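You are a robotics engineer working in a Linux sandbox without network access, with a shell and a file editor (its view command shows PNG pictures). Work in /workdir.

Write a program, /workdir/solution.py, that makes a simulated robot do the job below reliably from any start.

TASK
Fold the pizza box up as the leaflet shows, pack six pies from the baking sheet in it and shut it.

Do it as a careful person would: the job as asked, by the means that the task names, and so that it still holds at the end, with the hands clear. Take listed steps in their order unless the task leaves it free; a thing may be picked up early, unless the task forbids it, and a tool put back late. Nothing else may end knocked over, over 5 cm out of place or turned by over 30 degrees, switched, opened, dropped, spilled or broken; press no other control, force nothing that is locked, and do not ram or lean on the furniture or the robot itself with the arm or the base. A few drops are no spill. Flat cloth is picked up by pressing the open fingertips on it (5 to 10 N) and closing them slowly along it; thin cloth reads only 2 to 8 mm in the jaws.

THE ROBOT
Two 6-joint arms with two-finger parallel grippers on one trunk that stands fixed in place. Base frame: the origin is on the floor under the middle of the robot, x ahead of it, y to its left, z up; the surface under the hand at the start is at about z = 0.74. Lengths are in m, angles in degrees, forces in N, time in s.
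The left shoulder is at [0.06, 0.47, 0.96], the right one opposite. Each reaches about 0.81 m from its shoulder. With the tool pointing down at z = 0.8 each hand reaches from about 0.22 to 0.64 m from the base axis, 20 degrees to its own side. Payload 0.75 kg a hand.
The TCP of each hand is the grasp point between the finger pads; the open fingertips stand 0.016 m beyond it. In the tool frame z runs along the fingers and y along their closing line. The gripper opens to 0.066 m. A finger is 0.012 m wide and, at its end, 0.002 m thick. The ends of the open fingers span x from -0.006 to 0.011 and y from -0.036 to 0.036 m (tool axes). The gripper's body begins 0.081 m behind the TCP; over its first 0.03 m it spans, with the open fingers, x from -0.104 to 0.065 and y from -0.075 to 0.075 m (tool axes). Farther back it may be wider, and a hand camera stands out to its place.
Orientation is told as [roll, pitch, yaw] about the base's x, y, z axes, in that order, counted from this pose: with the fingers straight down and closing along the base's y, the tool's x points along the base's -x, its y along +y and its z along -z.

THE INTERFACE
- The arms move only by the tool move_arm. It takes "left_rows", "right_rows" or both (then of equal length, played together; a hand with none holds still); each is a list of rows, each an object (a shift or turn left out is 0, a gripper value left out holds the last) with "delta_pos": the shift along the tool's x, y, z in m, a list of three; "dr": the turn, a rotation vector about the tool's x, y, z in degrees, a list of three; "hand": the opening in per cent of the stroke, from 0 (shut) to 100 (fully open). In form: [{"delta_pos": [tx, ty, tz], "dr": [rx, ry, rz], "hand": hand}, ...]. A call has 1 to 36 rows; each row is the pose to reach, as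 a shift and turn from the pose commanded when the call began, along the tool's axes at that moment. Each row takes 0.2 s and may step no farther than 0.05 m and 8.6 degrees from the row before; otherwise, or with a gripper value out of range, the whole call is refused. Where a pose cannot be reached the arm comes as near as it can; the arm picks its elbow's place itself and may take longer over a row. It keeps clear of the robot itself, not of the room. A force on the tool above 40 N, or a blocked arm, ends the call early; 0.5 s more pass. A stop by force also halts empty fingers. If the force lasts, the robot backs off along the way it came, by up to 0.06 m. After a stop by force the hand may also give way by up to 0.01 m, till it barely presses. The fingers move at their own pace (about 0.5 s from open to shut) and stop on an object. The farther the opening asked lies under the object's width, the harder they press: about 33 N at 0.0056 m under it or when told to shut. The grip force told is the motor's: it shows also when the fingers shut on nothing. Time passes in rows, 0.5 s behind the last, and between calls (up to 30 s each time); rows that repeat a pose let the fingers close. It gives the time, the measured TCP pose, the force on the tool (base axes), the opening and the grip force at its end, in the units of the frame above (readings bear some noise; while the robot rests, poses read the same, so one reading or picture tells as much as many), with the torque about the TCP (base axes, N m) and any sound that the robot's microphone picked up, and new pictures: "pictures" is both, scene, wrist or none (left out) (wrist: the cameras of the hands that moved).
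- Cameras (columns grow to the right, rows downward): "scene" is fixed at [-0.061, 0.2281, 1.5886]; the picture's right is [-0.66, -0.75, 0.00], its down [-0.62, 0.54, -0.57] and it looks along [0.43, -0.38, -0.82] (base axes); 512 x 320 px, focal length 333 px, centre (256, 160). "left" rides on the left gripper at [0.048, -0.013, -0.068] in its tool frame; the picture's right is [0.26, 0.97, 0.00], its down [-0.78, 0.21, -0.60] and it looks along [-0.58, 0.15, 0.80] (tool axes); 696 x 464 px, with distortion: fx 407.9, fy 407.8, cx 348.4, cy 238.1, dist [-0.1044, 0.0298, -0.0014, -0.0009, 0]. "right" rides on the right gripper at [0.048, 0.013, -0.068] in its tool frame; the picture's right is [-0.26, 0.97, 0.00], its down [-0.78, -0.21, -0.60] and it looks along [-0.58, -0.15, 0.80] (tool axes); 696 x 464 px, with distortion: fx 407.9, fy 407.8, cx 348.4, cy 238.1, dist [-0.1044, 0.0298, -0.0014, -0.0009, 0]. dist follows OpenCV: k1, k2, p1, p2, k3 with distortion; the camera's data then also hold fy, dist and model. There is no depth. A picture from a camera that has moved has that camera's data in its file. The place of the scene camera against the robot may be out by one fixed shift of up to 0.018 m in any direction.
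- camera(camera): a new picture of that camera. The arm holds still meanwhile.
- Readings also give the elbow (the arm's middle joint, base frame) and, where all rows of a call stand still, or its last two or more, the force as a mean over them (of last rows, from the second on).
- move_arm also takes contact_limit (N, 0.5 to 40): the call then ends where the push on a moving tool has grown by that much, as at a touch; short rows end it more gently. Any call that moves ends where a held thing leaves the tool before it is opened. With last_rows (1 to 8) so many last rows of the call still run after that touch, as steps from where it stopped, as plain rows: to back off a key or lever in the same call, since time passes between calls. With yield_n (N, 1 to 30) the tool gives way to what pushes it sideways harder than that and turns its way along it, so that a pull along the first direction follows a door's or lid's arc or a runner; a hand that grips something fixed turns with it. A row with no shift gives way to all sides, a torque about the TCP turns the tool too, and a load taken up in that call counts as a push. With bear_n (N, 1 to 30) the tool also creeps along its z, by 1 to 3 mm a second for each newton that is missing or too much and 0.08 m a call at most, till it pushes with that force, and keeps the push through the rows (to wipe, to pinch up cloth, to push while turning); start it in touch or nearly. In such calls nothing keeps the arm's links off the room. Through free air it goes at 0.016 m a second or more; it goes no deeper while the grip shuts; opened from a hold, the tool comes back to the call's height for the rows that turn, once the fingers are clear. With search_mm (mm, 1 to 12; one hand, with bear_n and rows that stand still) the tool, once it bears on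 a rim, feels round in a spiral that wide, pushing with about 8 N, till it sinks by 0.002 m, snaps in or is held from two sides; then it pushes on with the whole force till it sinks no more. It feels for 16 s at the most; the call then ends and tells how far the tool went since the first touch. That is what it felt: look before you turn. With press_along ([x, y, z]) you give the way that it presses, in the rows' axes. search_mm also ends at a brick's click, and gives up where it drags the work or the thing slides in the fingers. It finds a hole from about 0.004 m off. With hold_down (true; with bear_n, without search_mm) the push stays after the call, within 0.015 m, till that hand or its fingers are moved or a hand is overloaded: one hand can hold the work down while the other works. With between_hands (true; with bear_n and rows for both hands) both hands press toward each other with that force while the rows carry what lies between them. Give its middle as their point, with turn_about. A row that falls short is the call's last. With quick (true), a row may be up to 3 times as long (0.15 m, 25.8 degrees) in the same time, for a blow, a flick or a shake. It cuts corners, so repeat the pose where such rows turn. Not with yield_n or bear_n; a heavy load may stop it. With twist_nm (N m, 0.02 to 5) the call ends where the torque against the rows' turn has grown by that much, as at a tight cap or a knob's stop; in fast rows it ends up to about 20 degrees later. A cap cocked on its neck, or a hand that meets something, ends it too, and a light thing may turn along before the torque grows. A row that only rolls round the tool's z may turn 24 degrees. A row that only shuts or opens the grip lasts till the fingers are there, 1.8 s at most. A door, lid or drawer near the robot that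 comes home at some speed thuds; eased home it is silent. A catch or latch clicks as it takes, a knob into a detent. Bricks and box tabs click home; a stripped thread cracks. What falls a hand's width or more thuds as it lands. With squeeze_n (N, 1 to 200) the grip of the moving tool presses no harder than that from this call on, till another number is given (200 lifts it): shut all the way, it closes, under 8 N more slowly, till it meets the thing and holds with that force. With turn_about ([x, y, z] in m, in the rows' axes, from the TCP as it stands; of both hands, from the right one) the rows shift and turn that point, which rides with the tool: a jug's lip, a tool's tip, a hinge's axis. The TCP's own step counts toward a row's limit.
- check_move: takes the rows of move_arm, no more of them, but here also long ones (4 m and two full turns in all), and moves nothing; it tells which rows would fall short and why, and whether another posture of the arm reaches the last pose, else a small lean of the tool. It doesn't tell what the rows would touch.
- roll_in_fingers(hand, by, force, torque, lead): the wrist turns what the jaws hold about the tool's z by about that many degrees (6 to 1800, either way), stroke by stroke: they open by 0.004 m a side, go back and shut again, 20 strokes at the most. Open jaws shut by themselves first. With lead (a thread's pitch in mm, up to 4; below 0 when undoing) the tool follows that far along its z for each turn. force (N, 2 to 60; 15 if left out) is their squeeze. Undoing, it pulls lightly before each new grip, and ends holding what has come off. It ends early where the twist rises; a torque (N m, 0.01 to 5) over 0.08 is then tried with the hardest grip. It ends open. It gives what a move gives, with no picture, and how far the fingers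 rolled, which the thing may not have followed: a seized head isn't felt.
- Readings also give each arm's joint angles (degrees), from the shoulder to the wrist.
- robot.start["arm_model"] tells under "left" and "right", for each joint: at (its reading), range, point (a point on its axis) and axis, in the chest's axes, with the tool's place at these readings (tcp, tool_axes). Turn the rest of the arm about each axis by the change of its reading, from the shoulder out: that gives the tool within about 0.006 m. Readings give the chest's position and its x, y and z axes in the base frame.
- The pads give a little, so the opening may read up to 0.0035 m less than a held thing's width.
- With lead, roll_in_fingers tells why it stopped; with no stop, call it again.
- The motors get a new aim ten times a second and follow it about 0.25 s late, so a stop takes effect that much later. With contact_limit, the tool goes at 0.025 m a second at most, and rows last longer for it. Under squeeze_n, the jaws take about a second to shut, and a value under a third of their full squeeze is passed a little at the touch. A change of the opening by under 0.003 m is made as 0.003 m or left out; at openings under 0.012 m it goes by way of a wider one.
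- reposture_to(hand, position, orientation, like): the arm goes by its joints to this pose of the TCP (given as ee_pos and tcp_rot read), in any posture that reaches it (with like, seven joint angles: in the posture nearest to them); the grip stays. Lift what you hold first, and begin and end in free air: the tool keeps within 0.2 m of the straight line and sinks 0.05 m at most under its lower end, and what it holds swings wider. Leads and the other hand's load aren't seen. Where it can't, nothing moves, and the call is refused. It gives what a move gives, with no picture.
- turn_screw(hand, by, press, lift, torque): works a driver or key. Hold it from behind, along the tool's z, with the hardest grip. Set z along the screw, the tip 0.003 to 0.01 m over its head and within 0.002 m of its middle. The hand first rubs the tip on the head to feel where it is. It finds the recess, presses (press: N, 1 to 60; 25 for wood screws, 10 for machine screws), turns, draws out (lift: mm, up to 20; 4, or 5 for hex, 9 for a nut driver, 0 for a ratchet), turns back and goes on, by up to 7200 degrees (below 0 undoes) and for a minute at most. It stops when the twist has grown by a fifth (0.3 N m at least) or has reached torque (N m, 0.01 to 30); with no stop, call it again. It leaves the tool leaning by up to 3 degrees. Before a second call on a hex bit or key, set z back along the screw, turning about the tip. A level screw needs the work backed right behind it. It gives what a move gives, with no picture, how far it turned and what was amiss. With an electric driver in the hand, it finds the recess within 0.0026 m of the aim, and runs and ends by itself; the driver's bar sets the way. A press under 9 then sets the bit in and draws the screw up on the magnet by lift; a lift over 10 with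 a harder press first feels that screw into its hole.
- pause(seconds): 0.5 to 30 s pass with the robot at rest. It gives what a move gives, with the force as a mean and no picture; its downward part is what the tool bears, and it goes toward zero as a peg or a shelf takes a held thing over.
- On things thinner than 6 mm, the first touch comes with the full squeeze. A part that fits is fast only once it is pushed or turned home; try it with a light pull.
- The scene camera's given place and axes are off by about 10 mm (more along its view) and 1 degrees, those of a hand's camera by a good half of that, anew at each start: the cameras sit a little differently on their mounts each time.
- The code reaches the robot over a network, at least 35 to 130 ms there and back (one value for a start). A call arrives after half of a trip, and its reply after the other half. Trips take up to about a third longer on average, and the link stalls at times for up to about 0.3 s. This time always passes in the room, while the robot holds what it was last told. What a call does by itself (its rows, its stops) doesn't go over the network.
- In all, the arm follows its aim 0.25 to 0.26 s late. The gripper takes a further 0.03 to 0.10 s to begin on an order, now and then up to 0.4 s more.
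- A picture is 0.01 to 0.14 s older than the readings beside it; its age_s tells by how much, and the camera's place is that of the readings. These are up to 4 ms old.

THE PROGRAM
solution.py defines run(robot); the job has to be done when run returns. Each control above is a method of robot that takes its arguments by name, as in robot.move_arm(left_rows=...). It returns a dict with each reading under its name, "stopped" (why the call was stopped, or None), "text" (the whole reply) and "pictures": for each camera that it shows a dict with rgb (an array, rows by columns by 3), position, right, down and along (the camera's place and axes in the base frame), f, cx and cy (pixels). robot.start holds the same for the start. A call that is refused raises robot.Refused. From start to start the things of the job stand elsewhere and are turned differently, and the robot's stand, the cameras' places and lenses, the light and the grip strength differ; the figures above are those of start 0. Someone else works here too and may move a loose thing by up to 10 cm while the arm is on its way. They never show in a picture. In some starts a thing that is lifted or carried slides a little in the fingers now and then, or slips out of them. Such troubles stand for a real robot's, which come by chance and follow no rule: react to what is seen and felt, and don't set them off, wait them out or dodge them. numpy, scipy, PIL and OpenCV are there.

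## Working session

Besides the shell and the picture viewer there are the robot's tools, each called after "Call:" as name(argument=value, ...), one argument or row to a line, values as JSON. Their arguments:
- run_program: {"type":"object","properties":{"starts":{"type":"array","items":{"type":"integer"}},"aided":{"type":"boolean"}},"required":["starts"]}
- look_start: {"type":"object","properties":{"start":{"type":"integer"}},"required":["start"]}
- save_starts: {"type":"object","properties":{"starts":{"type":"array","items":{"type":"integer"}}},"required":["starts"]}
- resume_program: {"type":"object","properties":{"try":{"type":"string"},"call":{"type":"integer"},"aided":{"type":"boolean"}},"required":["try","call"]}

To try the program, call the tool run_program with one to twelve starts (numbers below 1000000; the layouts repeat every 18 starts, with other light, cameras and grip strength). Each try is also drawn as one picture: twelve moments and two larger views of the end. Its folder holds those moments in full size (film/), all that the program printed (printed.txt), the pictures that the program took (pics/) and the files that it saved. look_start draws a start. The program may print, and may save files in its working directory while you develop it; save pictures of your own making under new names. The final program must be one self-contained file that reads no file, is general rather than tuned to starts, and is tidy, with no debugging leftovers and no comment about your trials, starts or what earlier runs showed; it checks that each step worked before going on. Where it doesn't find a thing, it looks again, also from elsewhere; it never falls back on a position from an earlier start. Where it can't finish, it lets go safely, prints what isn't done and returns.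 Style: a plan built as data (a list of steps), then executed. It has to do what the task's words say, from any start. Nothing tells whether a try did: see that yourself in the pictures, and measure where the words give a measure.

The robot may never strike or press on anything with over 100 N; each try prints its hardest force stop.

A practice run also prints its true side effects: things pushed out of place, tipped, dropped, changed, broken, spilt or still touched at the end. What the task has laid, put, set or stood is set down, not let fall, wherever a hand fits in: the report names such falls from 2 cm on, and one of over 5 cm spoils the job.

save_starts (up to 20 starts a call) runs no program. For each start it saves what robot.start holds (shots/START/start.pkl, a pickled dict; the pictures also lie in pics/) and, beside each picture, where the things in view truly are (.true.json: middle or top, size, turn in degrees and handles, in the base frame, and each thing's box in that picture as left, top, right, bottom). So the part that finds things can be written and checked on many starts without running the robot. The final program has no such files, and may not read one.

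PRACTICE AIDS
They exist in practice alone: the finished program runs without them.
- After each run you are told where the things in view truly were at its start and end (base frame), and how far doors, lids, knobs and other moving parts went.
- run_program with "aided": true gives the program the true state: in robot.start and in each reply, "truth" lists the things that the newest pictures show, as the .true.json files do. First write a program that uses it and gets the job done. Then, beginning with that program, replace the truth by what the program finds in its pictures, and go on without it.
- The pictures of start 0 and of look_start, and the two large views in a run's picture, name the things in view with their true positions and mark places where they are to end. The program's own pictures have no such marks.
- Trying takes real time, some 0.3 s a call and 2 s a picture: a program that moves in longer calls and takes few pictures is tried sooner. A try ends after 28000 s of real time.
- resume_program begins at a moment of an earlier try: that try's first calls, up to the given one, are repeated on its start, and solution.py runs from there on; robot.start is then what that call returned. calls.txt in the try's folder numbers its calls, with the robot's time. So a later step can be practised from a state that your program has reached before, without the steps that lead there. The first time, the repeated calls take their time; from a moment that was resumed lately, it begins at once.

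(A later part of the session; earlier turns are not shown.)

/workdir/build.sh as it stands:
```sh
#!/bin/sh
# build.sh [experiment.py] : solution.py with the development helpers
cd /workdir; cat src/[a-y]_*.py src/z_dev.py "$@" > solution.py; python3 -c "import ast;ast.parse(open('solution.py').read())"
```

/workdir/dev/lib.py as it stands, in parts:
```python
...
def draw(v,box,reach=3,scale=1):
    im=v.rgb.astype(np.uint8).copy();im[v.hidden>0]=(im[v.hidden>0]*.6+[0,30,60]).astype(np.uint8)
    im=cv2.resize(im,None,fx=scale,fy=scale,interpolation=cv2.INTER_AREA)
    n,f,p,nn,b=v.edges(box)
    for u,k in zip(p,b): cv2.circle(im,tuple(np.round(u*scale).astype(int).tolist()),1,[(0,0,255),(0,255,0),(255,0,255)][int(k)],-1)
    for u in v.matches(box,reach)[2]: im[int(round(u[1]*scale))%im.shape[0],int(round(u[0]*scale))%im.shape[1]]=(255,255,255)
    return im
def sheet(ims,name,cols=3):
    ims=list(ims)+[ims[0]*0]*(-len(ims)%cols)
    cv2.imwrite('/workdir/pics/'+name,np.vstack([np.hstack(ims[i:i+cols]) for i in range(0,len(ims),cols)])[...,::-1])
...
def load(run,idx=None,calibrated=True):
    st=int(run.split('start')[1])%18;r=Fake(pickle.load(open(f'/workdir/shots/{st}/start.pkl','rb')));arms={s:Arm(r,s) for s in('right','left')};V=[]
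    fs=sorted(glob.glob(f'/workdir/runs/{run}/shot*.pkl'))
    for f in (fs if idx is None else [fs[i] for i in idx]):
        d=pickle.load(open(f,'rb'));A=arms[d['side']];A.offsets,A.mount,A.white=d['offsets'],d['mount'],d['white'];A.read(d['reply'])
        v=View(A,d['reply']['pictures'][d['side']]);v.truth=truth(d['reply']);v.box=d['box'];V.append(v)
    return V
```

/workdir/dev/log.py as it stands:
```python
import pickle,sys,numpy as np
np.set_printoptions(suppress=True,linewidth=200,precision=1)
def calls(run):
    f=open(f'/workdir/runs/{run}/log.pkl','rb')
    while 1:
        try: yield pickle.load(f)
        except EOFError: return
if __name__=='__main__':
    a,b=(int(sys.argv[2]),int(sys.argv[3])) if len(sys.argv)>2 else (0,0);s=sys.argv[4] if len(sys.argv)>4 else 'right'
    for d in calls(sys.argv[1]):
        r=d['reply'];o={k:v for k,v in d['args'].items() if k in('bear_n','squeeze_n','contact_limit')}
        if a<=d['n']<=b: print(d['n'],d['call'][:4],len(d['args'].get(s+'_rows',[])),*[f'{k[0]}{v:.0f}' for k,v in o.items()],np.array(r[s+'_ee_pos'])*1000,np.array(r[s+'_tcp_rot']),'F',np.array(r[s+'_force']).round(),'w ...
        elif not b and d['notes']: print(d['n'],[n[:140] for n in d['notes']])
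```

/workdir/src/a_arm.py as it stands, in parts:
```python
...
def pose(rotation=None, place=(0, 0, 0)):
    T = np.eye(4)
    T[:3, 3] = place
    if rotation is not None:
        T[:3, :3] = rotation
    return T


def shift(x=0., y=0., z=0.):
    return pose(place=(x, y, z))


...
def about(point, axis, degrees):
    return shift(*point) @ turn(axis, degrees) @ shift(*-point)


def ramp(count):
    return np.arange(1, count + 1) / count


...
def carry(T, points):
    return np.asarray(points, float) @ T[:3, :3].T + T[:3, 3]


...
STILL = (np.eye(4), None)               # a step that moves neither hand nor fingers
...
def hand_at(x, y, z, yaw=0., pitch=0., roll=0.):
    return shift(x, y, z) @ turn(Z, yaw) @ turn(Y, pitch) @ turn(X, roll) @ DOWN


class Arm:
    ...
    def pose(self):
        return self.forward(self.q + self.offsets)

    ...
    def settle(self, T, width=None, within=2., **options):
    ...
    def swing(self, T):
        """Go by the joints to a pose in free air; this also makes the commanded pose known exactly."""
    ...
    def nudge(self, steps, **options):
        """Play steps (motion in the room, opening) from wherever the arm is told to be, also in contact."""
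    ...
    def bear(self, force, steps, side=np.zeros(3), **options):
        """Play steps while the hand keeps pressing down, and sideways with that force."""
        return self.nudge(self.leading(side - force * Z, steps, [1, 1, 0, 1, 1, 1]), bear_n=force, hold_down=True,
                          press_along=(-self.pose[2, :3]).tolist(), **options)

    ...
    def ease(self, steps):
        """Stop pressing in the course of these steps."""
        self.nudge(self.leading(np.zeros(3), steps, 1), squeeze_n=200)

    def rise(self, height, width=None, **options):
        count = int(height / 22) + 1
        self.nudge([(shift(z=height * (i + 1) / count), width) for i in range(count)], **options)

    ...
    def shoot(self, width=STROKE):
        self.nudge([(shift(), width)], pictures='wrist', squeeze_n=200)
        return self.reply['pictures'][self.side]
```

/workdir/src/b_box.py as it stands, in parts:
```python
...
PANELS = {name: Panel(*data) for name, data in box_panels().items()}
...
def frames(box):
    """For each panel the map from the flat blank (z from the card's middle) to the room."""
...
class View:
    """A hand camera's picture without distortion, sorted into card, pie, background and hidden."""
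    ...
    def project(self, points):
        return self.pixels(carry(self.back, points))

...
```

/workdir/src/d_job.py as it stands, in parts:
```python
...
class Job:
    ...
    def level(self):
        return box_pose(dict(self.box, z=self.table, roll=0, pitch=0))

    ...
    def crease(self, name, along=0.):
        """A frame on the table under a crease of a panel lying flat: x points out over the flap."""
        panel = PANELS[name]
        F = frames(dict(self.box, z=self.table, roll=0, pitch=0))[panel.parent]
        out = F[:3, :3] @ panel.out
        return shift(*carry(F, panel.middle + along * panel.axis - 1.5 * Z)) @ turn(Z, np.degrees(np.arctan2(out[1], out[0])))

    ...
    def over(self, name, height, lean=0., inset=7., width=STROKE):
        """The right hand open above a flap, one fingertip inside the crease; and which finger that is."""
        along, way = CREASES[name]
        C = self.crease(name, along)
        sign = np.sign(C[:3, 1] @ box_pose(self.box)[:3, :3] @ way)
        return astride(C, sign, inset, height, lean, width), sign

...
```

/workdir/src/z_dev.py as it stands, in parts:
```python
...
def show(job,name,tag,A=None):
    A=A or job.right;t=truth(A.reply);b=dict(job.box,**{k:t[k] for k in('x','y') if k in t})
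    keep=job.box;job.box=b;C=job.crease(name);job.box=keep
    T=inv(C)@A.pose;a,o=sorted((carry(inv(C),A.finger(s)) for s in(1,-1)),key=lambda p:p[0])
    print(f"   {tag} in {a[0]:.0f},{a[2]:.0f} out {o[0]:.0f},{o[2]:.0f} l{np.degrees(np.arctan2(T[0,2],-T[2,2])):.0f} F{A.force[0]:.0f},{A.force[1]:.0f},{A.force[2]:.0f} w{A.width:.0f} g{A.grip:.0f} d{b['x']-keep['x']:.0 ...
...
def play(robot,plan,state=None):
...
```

Call:
resume_program(
  try="049_start0",
  call=390,
  aided=true,
)

```text
start 0: the program ran to its end; ended at 872 s after 23 calls; force stops 0; side effects: none; picture: runs/051_start0/film.png
truly, at the start (base frame, m): pizza box middle [0.368, -0.277, 0.741], turned 178.0 degrees; pie middle [0.316, 0.184, 0.755], turned -74.0 degrees; pizza box inside top [0.368, -0.279, 0.743], turned 178.0 degrees; pie middle [0.413, 0.118, 0.755], turned 138.0 degrees; pie middle [0.479, 0.215, 0.755], turned -148.0 degrees; pie middle [0.331, 0.102, 0.755], turned 175.0 degrees; pie middle [0.494, 0.134, 0.755], turned 101.0 degrees; pie middle [0.397, 0.2, 0.755], turned -111.0 degrees; baking sheet middle [0.405, 0.159, 0.744], turned 101.0 degrees; pizza box front wall middle [0.373, -0.145, 0.741], turned to -0.0 degrees (shut 90.0, open 0.0); pizza box wall top middle [0.374, -0.116, 0.741], turned to -0.0 degrees (shut 90.0, open 0.0); pizza box right front ear middle [0.246, -0.14, 0.741], turned to -0.0 degrees (shut 90.0, open 0.0); pizza box inner wall middle [0.375, -0.088, 0.741], turned to 0.0 degrees (shut 90.0, open 0.0); pizza box right side middle [0.241, -0.273, 0.741], turned to 0.0 degrees (shut 90.0, open 0.0); pizza box left front ear middle [0.5, -0.149, 0.741], turned to -0.0 degrees (shut 90.0, open 0.0); pizza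 box left side middle [0.495, -0.281, 0.741], turned to 0.0 degrees (shut 90.0, open 0.0)
truly, at the end (base frame, m): pizza box middle [0.396, -0.298, 0.742], turned 175.0 degrees; pie middle [0.316, 0.184, 0.755], turned -74.0 degrees; pizza box inside top [0.396, -0.299, 0.743], turned 175.0 degrees; pie middle [0.413, 0.118, 0.755], turned 138.0 degrees; pie middle [0.479, 0.215, 0.755], turned -148.0 degrees; pie middle [0.331, 0.102, 0.755], turned 175.0 degrees; pie middle [0.494, 0.134, 0.755], turned 101.0 degrees; pie middle [0.397, 0.2, 0.755], turned -111.0 degrees; pizza box inner wall middle [0.404, -0.198, 0.77], turned to 108.2 degrees (shut 90.0, open 0.0); pizza box front wall middle [0.405, -0.191, 0.767], turned to 89.8 degrees (shut 90.0, open 0.0); pizza box wall top middle [0.404, -0.194, 0.794], turned to 70.0 degrees (shut 90.0, open 0.0); pizza box left side middle [0.496, -0.306, 0.767], turned to 91.4 degrees (shut 90.0, open 0.0); pizza box right side middle [0.295, -0.289, 0.767], turned to 91.0 degrees (shut 90.0, open 0.0); pizza box left back ear middle [0.46, -0.415, 0.766], turned to 71.8 degrees (shut 90.0, open 0.0); pizza box right back ear middle [0.312, -0.406, 0.767], turned to 65.4 degrees (shut 90.0, open 0.0); pizza box back wall middle [0.385, -0.429, 0.742], turned to -0.0 degrees (shut 90.0, open 0.0)
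truly, parts that move: pizza box front wall turns from 90 (shut) to 0 (open) degrees: -0 at the start, -0 to 90.6 on the way, 89.8 at the end; pizza box wall top turns from 90 (shut) to 0 (open) degrees: -0 at the start, -0 to 98.2 on the way, 70 at the end; pizza box right front ear turns from 90 (shut) to 0 (open) degrees: -0 at the start, -0 to 94.6 on the way, 89.6 at the end; pizza box inner wall turns from 90 (shut) to 0 (open) degrees: 0 at the start, 0 to 110 on the way, 108.2 at the end; pizza box right side turns from 90 (shut) to 0 (open) degrees: 0 at the start, 0 to 91.6 on the way, 91 at the end; pizza box left front ear turns from 90 (shut) to 0 (open) degrees: -0 at the start, -0 to 92.8 on the way, 89.6 at the end; pizza box left side turns from 90 (shut) to 0 (open) degrees: 0 at the start, 0 to 91.9 on the way, 91.4 at the end; pizza box right back ear turns from 90 (shut) to 0 (open) degrees: 65.4 at the start, 65.4 to 65.4 on the way, 65.4 at the end
== inspect front @ 390
== watch top lip near side @ 392
== roll_over @ 392
   roll in 7,71 out 67,71 l0 F7,7,-1 w60 g0 d-1,-2,0 a53.6 top=82.3 lip=1.2 near side=88.6 
   roll in -37,57 out 23,57 l0 F5,6,-1 w60 g0 d-2,-24,0 a81.7 top=92.0 lip=3.3 near side=88.6 
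   roll in -41,49 out 19,49 l0 F0,2,6 w60 g0 d-2,-24,0 a84.4 top=95.5 lip=5.9 near side=90.5 
   roll in -41,38 out 15,38 l-0 F1,1,10 w56 g0 d-2,-23,0 a86.1 top=91.9 lip=23.0 near side=91.6 
   roll in -41,25 out 6,26 l0 F1,2,6 w46 g1 d-2,-22,0 a88.7 top=98.0 lip=29.3 near side=91.4 
   # 403 stopped in row 8 (right hand): the held thing left the tool; the commanded pose is now the measured one
   roll in -31,17 out 5,17 l0 F-2,-2,2 w35 g2 d-3,-27,0 a89.1 top=98.2 lip=45.9 near side=91.4  the held thing left the tool;
   # 404 stopped in row 5 (right hand): the held thing left the tool; the commanded pose is now the measured one
   roll in -25,18 out 5,18 l0 F1,0,2 w30 g1 d0,-30,-1 a88.9 top=97.5 lip=52.3 near side=91.4  the held thing left the tool;
   shut in -17,18 out 4,18 l0 F0,-0,0 w21 g30 d-1,-33,-1 a88.8 top=96.3 lip=63.5 near side=91.4 
== rock @ 405
   rock in -16,21 out 4,19 l-5 F-4,-4,2 w20 g27 d-2,-34,-1 a88.8 top=95.7 lip=64.2 near side=91.4 
   rock in -14,21 out 5,17 l-11 F-1,-1,2 w20 g32 d-1,-34,0 t4 a88.8 top=94.9 lip=65.3 near side=91.3 
   rock in -16,20 out 4,18 l-6 F2,3,7 w20 g32 d-1,-33,-1 a88.8 top=94.5 lip=66.0 near side=91.3 
   rock in -16,19 out 4,19 l-0 F1,1,7 w20 g33 d-1,-33,-1 a88.8 top=94.1 lip=66.6 near side=91.3 
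   rock in -16,18 out 5,21 l6 F1,1,8 w21 g33 d-1,-33,-1 a89.3 top=91.8 lip=69.2 near side=91.3 
   rock in -17,17 out 6,22 l12 F3,3,7 w24 g34 d-1,-33,-1 a90.6 top=86.7 lip=74.7 near side=91.2 
   rock in -4,22 out 5,23 l6 F-5,-3,2 w9 g33 d-1,-39,-1 a90.4 top=70.1 lip=110.0 near side=91.0 
== opening @ 412
   open in -15,20 out 17,24 l7 F-2,-1,2 w32 g0 d-1,-39,-1 a89.8 top=70.0 lip=108.2 near side=91.0 
== end @ 413
```

```bash
cd /workdir
cd dev; python3 -c "
from log import calls
for d in calls('051_start0'):
    if d['n'] in (411,412,413):
        print(d['n'],d['notes'],[k for k in d['reply'] if not k.startswith(('left','right'))])
        if d['n']==412: print(d['reply']['text'][-420:])
        for t in d['reply']['truth']:
            if 'inner' in t['name'] or 'top' in t['name']: print({k:v for k,v in t.items() if k in('centre','handles','pivot','now')})
"; grep -l -i "click\|sound\|thud" ../runs/*/calls.txt ../runs/*/printed.txt | head; tail -5 ../runs/051_start0/calls.txt | cut -c1-300
```

```text
411 [] ['stopped', 'text', 't', 'chest position', 'chest axes', 'stops so far', 'truth']
{'centre': [0.404, -0.201, 0.77], 'handles': [[0.403, -0.206, 0.754]], 'pivot': [0.404, -0.193, 0.794], 'now': 74.7}
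{'centre': [0.405, -0.19, 0.794], 'pivot': [0.405, -0.187, 0.794], 'now': 86.7}
412 [] ['stopped', 'text', 't', 'chest position', 'chest axes', 'stops so far', 'truth']
2]
right_force: [-4.8, -3.0, 1.5]
right_moment: [-0.15, -0.34, 0.0]
right_gripper_width: 0.009
right_grip_force: 32.6
right_joint angles: [36.7, 32.2, 0.0, 101.2, 4.9, 42.7, 34.3]
right_elbow: [0.228, -0.344, 1.1821]
right joints allow a turn about the tool's z of: [140.0, -210.0]
chest position: [0.0001, 0.0, 0.9599]
chest axes: [[1.0, 0.0, 0.0], [0.0, 1.0, 0.0], [0.0, 0.0, 1.0]]
stops so far: 3, the hardest at 65 N
{'centre': [0.404, -0.198, 0.771], 'handles': [[0.404, -0.198, 0.754]], 'pivot': [0.404, -0.199, 0.796], 'now': 110.0}
{'centre': [0.404, -0.196, 0.795], 'pivot': [0.405, -0.192, 0.794], 'now': 70.1}
413 [] ['stopped', 'text', 't', 'chest position', 'chest axes', 'stops so far', 'truth']
{'centre': [0.404, -0.198, 0.77], 'handles': [[0.404, -0.199, 0.753]], 'pivot': [0.404, -0.198, 0.795], 'now': 108.2}
{'centre': [0.404, -0.194, 0.794], 'pivot': [0.405, -0.191, 0.793], 'now': 70.0}
409 866.3 s move_arm
410 867.5 s move_arm
411 868.6 s move_arm
412 870.4 s move_arm
413 872.3 s move_arm
```

```bash
cd /workdir; cat > exp/e1.py <<'E'
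def up(job):
    job.right.rise(90);job.box.update(front=90,top=75,lip=105,y=job.box['y']-36)
def peek(job):
    A=job.right;A.swing(job.level()@hand_at(50,50,75,90,-12));v=View(A,A.shoot())
def ridge(job):
    A=job.right;C=job.crease('front');sign=job.over('front',0)[1]
    A.swing(job.level()@hand_at(0,103,100,90))
    A.settle(job.level()@hand_at(0,103,64,90),4)
    for f in (6,12,18,24,29):
        A.bear(f,[STILL]*8);show(job,'front','ridge')
    A.ease([(shift(z=12*t),None) for t in ramp(3)]);show(job,'front','off');A.rise(60)
def run(robot):
    global VERBOSE,QUIET
    VERBOSE=150
    play(robot,[(watch,'top','lip'),(up,),('overview',1),(peek,),(ridge,),(peek,)],'/workdir/runs/051_start0/state413.pkl')
E
./build.sh exp/e1.py
```

```text
(no output)
```

Call:
resume_program(
  try="051_start0",
  call=413,
  aided=true,
)

```text
start 0: the program ran to its end; ended at 899 s after 17 calls; force stops 0; side effects: none; picture: runs/052_start0/film.png
truly, at the start (base frame, m): pizza box middle [0.368, -0.277, 0.741], turned 178.0 degrees; pie middle [0.316, 0.184, 0.755], turned -74.0 degrees; pizza box inside top [0.368, -0.279, 0.743], turned 178.0 degrees; pie middle [0.413, 0.118, 0.755], turned 138.0 degrees; pie middle [0.479, 0.215, 0.755], turned -148.0 degrees; pie middle [0.331, 0.102, 0.755], turned 175.0 degrees; pie middle [0.494, 0.134, 0.755], turned 101.0 degrees; pie middle [0.397, 0.2, 0.755], turned -111.0 degrees; baking sheet middle [0.405, 0.159, 0.744], turned 101.0 degrees; pizza box front wall middle [0.373, -0.145, 0.741], turned to -0.0 degrees (shut 90.0, open 0.0); pizza box wall top middle [0.374, -0.116, 0.741], turned to -0.0 degrees (shut 90.0, open 0.0); pizza box right front ear middle [0.246, -0.14, 0.741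], turned to -0.0 degrees (shut 90.0, open 0.0); pizza box inner wall middle [0.375, -0.088, 0.741], turned to 0.0 degrees (shut 90.0, open 0.0); pizza box right side middle [0.241, -0.273, 0.741], turned to 0.0 degrees (shut 90.0, open 0.0); pizza box left front ear middle [0.5, -0.149, 0.741], turned to -0.0 degrees (shut 90.0, open 0.0); pizza box left side middle [0.495, -0.281, 0.741], turned to 0.0 degrees (shut 90.0, open 0.0)
truly, at the end (base frame, m): pizza box middle [0.394, -0.299, 0.741], turned 176.0 degrees; pie middle [0.316, 0.184, 0.755], turned -74.0 degrees; pizza box inside top [0.394, -0.301, 0.743], turned 176.0 degrees; pie middle [0.413, 0.118, 0.755], turned 138.0 degrees; pie middle [0.479, 0.215, 0.755], turned -148.0 degrees; pie middle [0.331, 0.102, 0.755], turned 175.0 degrees; pie middle [0.494, 0.134, 0.755], turned 101.0 degrees; pie middle [0.397, 0.2, 0.755], turned -111.0 degrees; pizza box wall top middle [0.402, -0.196, 0.794], turned to 70.2 degrees (shut 90.0, open 0.0); pizza box left front ear middle [0.474, -0.201, 0.766], turned to 89.6 degrees (shut 90.0, open 0.0); pizza box inner wall middle [0.402, -0.2, 0.77], turned to 107.5 degrees (shut 90.0, open 0.0); pizza box left side middle [0.495, -0.307, 0.767], turned to 91.4 degrees (shut 90.0, open 0.0); pizza box front wall middle [0.403, -0.193, 0.767], turned to 89.7 degrees (shut 90.0, open 0.0); pizza box right side middle [0.294, -0.291, 0.767], turned to 90.9 degrees (shut 90.0, open 0.0); pizza box left back ear middle [0.459, -0.416, 0.766], turned to 71.8 degrees (shut 90.0, open 0.0); pizza box back wall middle [0.384, -0.431, 0.741], turned to -0.0 degrees (shut 90.0, open 0.0)
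truly, parts that move: pizza box front wall turns from 90 (shut) to 0 (open) degrees: -0 at the start, -0 to 90.6 on the way, 89.7 at the end; pizza box wall top turns from 90 (shut) to 0 (open) degrees: -0 at the start, -0 to 98.2 on the way, 70.2 at the end; pizza box right front ear turns from 90 (shut) to 0 (open) degrees: -0 at the start, -0 to 94.6 on the way, 89.6 at the end; pizza box inner wall turns from 90 (shut) to 0 (open) degrees: 0 at the start, 0 to 110 on the way, 107.5 at the end; pizza box right side turns from 90 (shut) to 0 (open) degrees: 0 at the start, 0 to 91.6 on the way, 90.9 at the end; pizza box left front ear turns from 90 (shut) to 0 (open) degrees: -0 at the start, -0 to 89.6 on the way, 89.6 at the end; pizza box left side turns from 90 (shut) to 0 (open) degrees: 0 at the start, 0 to 91.9 on the way, 91.4 at the end; pizza box right back ear turns from 90 (shut) to 0 (open) degrees: 65.4 at the start, 65.4 to 65.4 on the way, 65.4 at the end
== watch top lip @ 413
== up @ 413
== overview 1 @ 414
 look0 sh0.85 ov0.97 at 400,-290,-4 err[ 3.7  7.9 -3.4  0.5]
== peek @ 416
== ridge @ 418
   ridge in 6,55 out 6,55 l1 F-1,-1,9 w4 g0 d-4,-8,-1 a89.7 top=70.0 lip=108.2 
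   ridge in 6,54 out 6,54 l1 F4,2,14 w4 g1 d-4,-8,-1 a89.8 top=70.0 lip=108.0 
   ridge in 6,54 out 6,54 l1 F3,3,19 w4 g1 d-4,-8,-1 a89.8 top=70.1 lip=107.8 
   ridge in 6,54 out 6,54 l1 F5,4,26 w4 g0 d-4,-8,-1 a89.7 top=70.2 lip=107.6 
   ridge in 6,54 out 6,54 l1 F3,3,35 w4 g0 d-4,-8,-1 a89.7 top=70.3 lip=107.4 
   off in 5,56 out 5,56 l0 F0,-1,-4 w4 g0 d-6,-9,0 a89.7 top=70.2 lip=107.5 
== peek @ 428
== end @ 430
```

```bash
cd /workdir/dev; python3 - <<'E'
from lib import *
V=load('052_start0')
sheet([draw(V[0],V[1].box),V[1].rgb.astype(np.uint8)],'e.png',2)
E
```

```text
Traceback (most recent call last):
  File "<stdin>", line 3, in <module>
  File "/workdir/dev/lib.py", line 10, in draw
    for u,k in zip(p,b): cv2.circle(im,tuple(np.round(u*scale).astype(int).tolist()),1,[(0,0,255),(0,255,0),(255,0,255)][int(k)],-1)
                                                                                       ~~~~~~~~~~~~~~~~~~~~~~~~~~~~~~~~~^^^^^^^^
IndexError: list index out of range
```

View /workdir/pics/e.png

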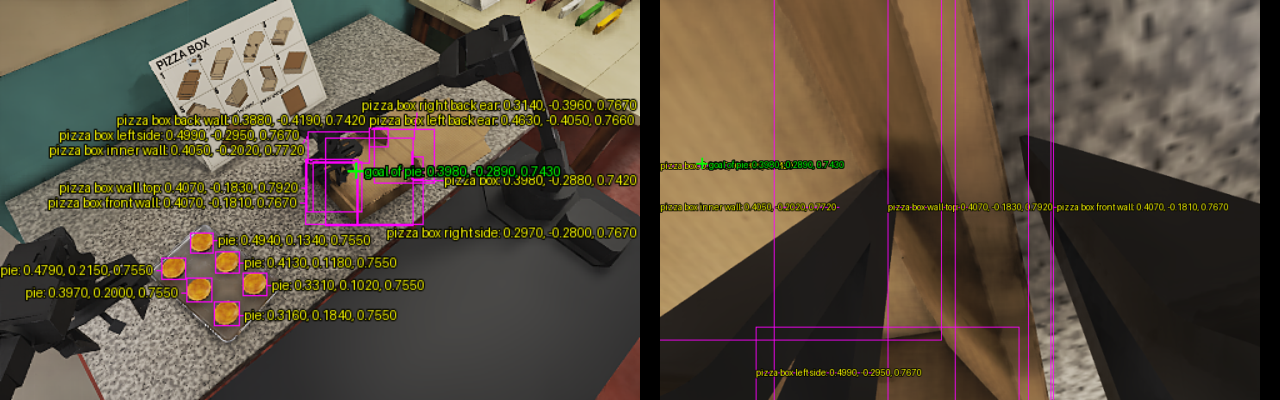

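```bash
cd /workdir/dev; sed -i 's/(255,0,255)\]\[int(k)\]/(255,0,255),(255,255,0)][int(k)]/' lib.py; python3 - <<'E'
from lib import *
V=load('052_start0')
sheet([draw(V[0],V[1].box),V[1].rgb.astype(np.uint8)],'e.png',2)
E
```

```text
(no output)
```

View /workdir/pics/e.png

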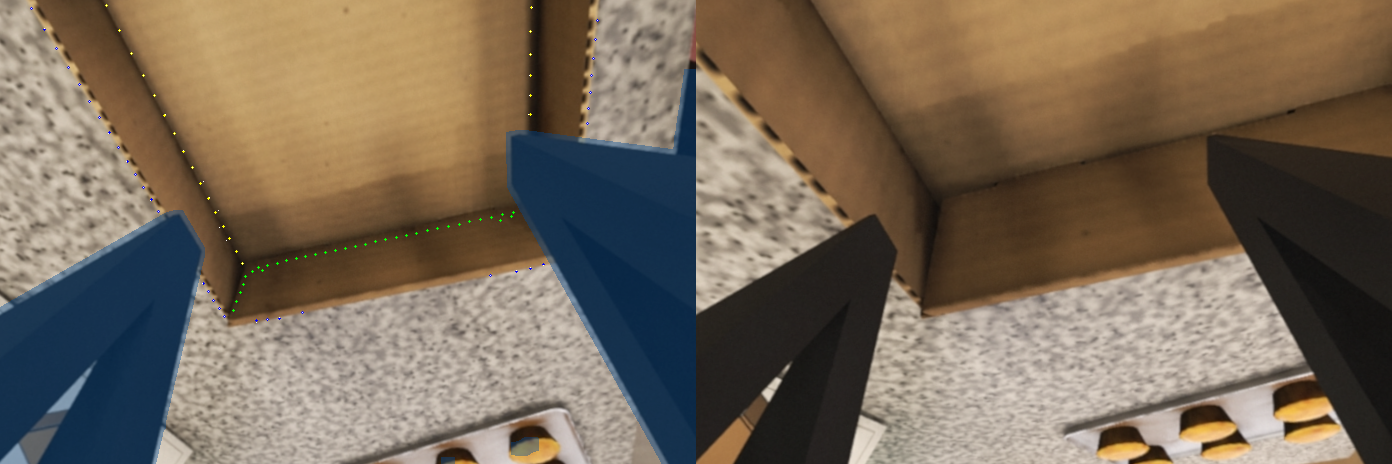

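```bash
cd /workdir/dev; python3 - <<'E'
from lib import *
V=load('052_start0');v=V[1]
im=cv2.resize(v.rgb[120:230,220:450],None,fx=5,fy=5,interpolation=cv2.INTER_CUBIC)
im=((im/im.max())**.8*255).clip(0,255).astype(np.uint8)
t=v.truth;b=dict(v.box);b.update({k:t[k] for k in PANELS if k in t});b.update(x=t['x']+1.5,y=t['y']+3,yaw=t['yaw']+.3,z=740,roll=0,pitch=0)
F=frames(b)
def put(name,pts,c):
    for u in v.project(carry(F[name],np.array(pts,float))): cv2.circle(im,tuple(np.round((u-[220,120])*5).astype(int).tolist()),3,c,-1)
put('lip',[(95,212,-1.5),(72,212,-1.5),(70,215,-1.5),(41,215,-1.5),(39,212,-1.5),(10,212,-1.5)],(0,255,0))
put('base',[(74,97.5,1.5),(38,97.5,1.5),(100,97.5,1.5),(100,80,1.5)],(255,0,0))
print(t)
cv2.imwrite('/workdir/pics/e.png',im[...,::-1])
E
```

```text
{'x': 396.0, 'y': -298.0, 'z': 740.5, 'yaw': -5.0, 'tilt': 0, 'top': 70.0, 'far front ear': 89.6, 'lip': 108.2, 'front': 89.8, 'far side': 91.4, 'near front ear': 89.6, 'near side': 91.0, 'back': -0.0, 'near back ear': 65.4}
```

View /workdir/pics/e.png

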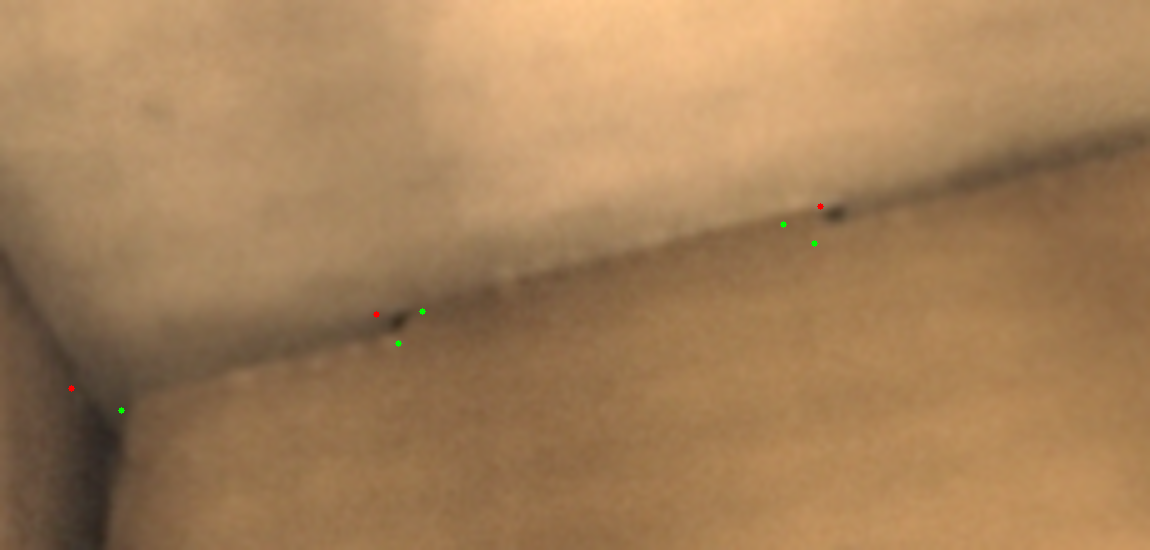

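```bash
cd /workdir; cat > exp/e1.py <<'E'
def drop(job):
    A=job.right;C=job.crease('front');mid=lambda:A.pose[:3,3]
    A.nudge([(about(mid(),C[:3,1],6*t)@shift(z=-8*t),None) for t in ramp(3)]);show(job,'front','down')
    for f in (4,7,11):
        A.nudge([(shift(),0)]*12,squeeze_n=f);show(job,'front','sq%d'%f)
    for d in (-5,-5,5,5):
        A.nudge([(about(mid(),C[:3,1],d*t),0) for t in ramp(5)],squeeze_n=11);show(job,'front','rock')
def opening(job):
    A=job.right;A.nudge([(shift(),4*k) for k in range(4,9)]);show(job,'front','open')
def run(robot):
    global VERBOSE,QUIET
    VERBOSE=150
    play(robot,[(watch,'top','lip'),(drop,),(opening,)],'/workdir/runs/051_start0/state413.pkl')
E
./build.sh exp/e1.py
```

```text
(no output)
```

Call:
resume_program(
  try="051_start0",
  call=413,
  aided=true,
)

```text
start 0: the program ran to its end; ended at 893 s after 9 calls; force stops 0; side effects: none; picture: runs/053_start0/film.png
truly, at the start (base frame, m): pizza box middle [0.368, -0.277, 0.741], turned 178.0 degrees; pie middle [0.316, 0.184, 0.755], turned -74.0 degrees; pizza box inside top [0.368, -0.279, 0.743], turned 178.0 degrees; pie middle [0.413, 0.118, 0.755], turned 138.0 degrees; pie middle [0.479, 0.215, 0.755], turned -148.0 degrees; pie middle [0.331, 0.102, 0.755], turned 175.0 degrees; pie middle [0.494, 0.134, 0.755], turned 101.0 degrees; pie middle [0.397, 0.2, 0.755], turned -111.0 degrees; baking sheet middle [0.405, 0.159, 0.744], turned 101.0 degrees; pizza box front wall middle [0.373, -0.145, 0.741], turned to -0.0 degrees (shut 90.0, open 0.0); pizza box wall top middle [0.374, -0.116, 0.741], turned to -0.0 degrees (shut 90.0, open 0.0); pizza box right front ear middle [0.246, -0.14, 0.741], turned to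 -0.0 degrees (shut 90.0, open 0.0); pizza box inner wall middle [0.375, -0.088, 0.741], turned to 0.0 degrees (shut 90.0, open 0.0); pizza box right side middle [0.241, -0.273, 0.741], turned to 0.0 degrees (shut 90.0, open 0.0); pizza box left front ear middle [0.5, -0.149, 0.741], turned to -0.0 degrees (shut 90.0, open 0.0); pizza box left side middle [0.495, -0.281, 0.741], turned to 0.0 degrees (shut 90.0, open 0.0)
truly, at the end (base frame, m): pizza box middle [0.396, -0.3, 0.742], turned 175.0 degrees; pie middle [0.316, 0.184, 0.755], turned -74.0 degrees; pizza box inside top [0.396, -0.302, 0.743], turned 175.0 degrees; pie middle [0.413, 0.118, 0.755], turned 138.0 degrees; pie middle [0.479, 0.215, 0.755], turned -148.0 degrees; pie middle [0.331, 0.102, 0.755], turned 175.0 degrees; pie middle [0.494, 0.134, 0.755], turned 101.0 degrees; pie middle [0.397, 0.2, 0.755], turned -111.0 degrees; pizza box front wall middle [0.405, -0.194, 0.767], turned to 89.5 degrees (shut 90.0, open 0.0); pizza box inner wall middle [0.404, -0.201, 0.768], turned to 97.8 degrees (shut 90.0, open 0.0); pizza box wall top middle [0.404, -0.197, 0.793], turned to 81.3 degrees (shut 90.0, open 0.0); pizza box left side middle [0.496, -0.309, 0.767], turned to 91.4 degrees (shut 90.0, open 0.0); pizza box right side middle [0.295, -0.292, 0.767], turned to 91.0 degrees (shut 90.0, open 0.0); pizza box left back ear middle [0.46, -0.418, 0.766], turned to 71.8 degrees (shut 90.0, open 0.0); pizza box right back ear middle [0.311, -0.409, 0.767], turned to 65.4 degrees (shut 90.0, open 0.0); pizza box back wall middle [0.385, -0.432, 0.742], turned to -0.0 degrees (shut 90.0, open 0.0)
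truly, parts that move: pizza box front wall turns from 90 (shut) to 0 (open) degrees: -0 at the start, -0 to 90.5 on the way, 89.5 at the end; pizza box wall top turns from 90 (shut) to 0 (open) degrees: -0 at the start, -0 to 81.3 on the way, 81.3 at the end; pizza box right front ear turns from 90 (shut) to 0 (open) degrees: -0 at the start, -0 to -0 on the way, -0 at the end; pizza box inner wall turns from 90 (shut) to 0 (open) degrees: 0 at the start, 0 to 108.5 on the way, 97.8 at the end; pizza box right side turns from 90 (shut) to 0 (open) degrees: 0 at the start, 0 to 91 on the way, 91 at the end; pizza box left front ear turns from 90 (shut) to 0 (open) degrees: -0 at the start, -0 to -0 on the way, -0 at the end; pizza box left side turns from 90 (shut) to 0 (open) degrees: 0 at the start, 0 to 91.4 on the way, 91.4 at the end; pizza box left back ear turns from 90 (shut) to 0 (open) degrees: 71.8 at the start, 71.8 to 71.8 on the way, 71.8 at the end
== watch top lip @ 413
== drop @ 413
   down in -18,13 out 14,14 l1 F-5,-4,1 w32 g0 d-1,-39,-1 a89.8 top=70.0 lip=108.2 
   sq4 in -6,13 out 4,13 l0 F-2,-0,3 w10 g3 d-1,-39,-1 a89.8 top=69.7 lip=108.5 
   sq7 in -5,13 out 5,13 l0 F-1,-1,2 w9 g5 d-1,-40,-1 a89.7 top=77.9 lip=102.4 
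   sq11 in -4,13 out 5,13 l0 F-2,-1,2 w9 g8 d-1,-40,-1 a89.7 top=79.6 lip=100.8 
   # 418 heard: click, click
   rock in -4,12 out 5,13 l5 F2,2,8 w9 g10 d-1,-39,-1 a90.3 top=80.5 lip=100.0 
   rock in -4,11 out 7,13 l10 F2,3,7 w12 g14 d-1,-39,-1 a90.5 top=80.9 lip=99.5 
   rock in -5,13 out 5,14 l6 F-5,-3,1 w9 g9 d-1,-41,-1 t1 a89.6 top=80.9 lip=99.5 
   rock in -5,12 out 4,12 l1 F-4,-4,2 w9 g8 d-1,-41,-1 a89.6 top=80.9 lip=99.5 
== opening @ 421
   open in -15,12 out 17,12 l1 F-2,-2,1 w32 g0 d-1,-41,-1 a89.5 top=81.3 lip=97.8 
== end @ 422
```

```bash
cd /workdir
cd dev; python3 -c "
import json,glob
seen={}
for f in glob.glob('/workdir/shots/0/pics/*.true.json'):
    d=json.load(open(f));d=d if isinstance(d,list) else d.get('things',d)
    for t in d: seen[t['name']]=t
for n,t in seen.items():
    if any(k in n for k in('lid','back wall','pie','sheet','leaf')): print({k:v for k,v in t.items() if k not in('box','moves','shut_open')})
"; ls ../pics | head -40
```

```text
{'name': 'pie', 'centre': [0.397, 0.2, 0.755], 'size': [0.05, 0.05, 0.022], 'yaw': -111.0, 'tilt': 0, 'foot_top_z': [0.744, 0.766]}
{'name': 'baking sheet', 'centre': [0.405, 0.159, 0.744], 'size': [0.17, 0.26, 0.009], 'yaw': 101.0, 'tilt': 0, 'foot_top_z': [0.74, 0.749]}
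a.png
b.png
blank.png
cal0.png
cal2.png
cal7.png
e.png
m0.png
m1.png
tabs.png
```

```bash
cd /workdir; ls; ls src exp dev; wc -l src/*.py
```

```text
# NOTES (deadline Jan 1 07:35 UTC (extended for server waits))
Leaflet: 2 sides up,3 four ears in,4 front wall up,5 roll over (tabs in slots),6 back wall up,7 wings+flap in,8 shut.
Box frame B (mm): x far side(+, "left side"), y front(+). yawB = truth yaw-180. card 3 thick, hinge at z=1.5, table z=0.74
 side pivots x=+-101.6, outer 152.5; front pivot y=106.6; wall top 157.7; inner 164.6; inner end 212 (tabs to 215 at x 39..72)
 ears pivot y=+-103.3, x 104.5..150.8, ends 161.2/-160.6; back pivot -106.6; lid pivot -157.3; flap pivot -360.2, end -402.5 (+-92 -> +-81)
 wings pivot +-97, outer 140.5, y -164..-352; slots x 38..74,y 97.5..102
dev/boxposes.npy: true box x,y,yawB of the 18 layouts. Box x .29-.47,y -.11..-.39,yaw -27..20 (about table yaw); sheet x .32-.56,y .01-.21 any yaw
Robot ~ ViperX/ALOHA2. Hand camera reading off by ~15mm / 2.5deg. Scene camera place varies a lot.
Arm FK at q=0 (right): waist z at (.06,-.47), shoulder z=.96 axis y, elbow +(.0595,0,.3) axis y, roll z, wrist pitch at +.3 (y), roll z, TCP +.2; tool axes = identity. left: mirrored (axes 0,3,5 negated)
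Hand cam mount truly off by up to 13 mm (calibrate from fingertips in picture); joint offsets up to 5 deg; offsets-only model leaves ~1.2mm/0.2deg.
dev/flat.py: outline of blank + edge fit (works). runs/003_start{0,7,2}/log.pkl: calibration pictures (last 4: opening 75,50,25,0)
build.sh
dev
exp
pics
runs
shots
solution.py
src
start0
dev:
L0.pkl
base0.py
base1.py
base2.py
boxposes.npy
cal0.pkl
cal2.pkl
cal7.pkl
design.py
fake.py
fing.py
fing2.py
flat.py
geo.py
hy.py
hy2.py
kin.py
lag.py
lay.py
lib.py
log.py
outl.py
t1.py
t2.py
t3.py
top.py
tr.py
vis0.py
vt.py

exp:
cal.py
e1.py
e2.py

src:
a_arm.py
b_box.py
c_cal.py
d_job.py
z_dev.py
  303 src/a_arm.py
  262 src/b_box.py
  103 src/c_cal.py
  265 src/d_job.py
   57 src/z_dev.py
  990 total
```

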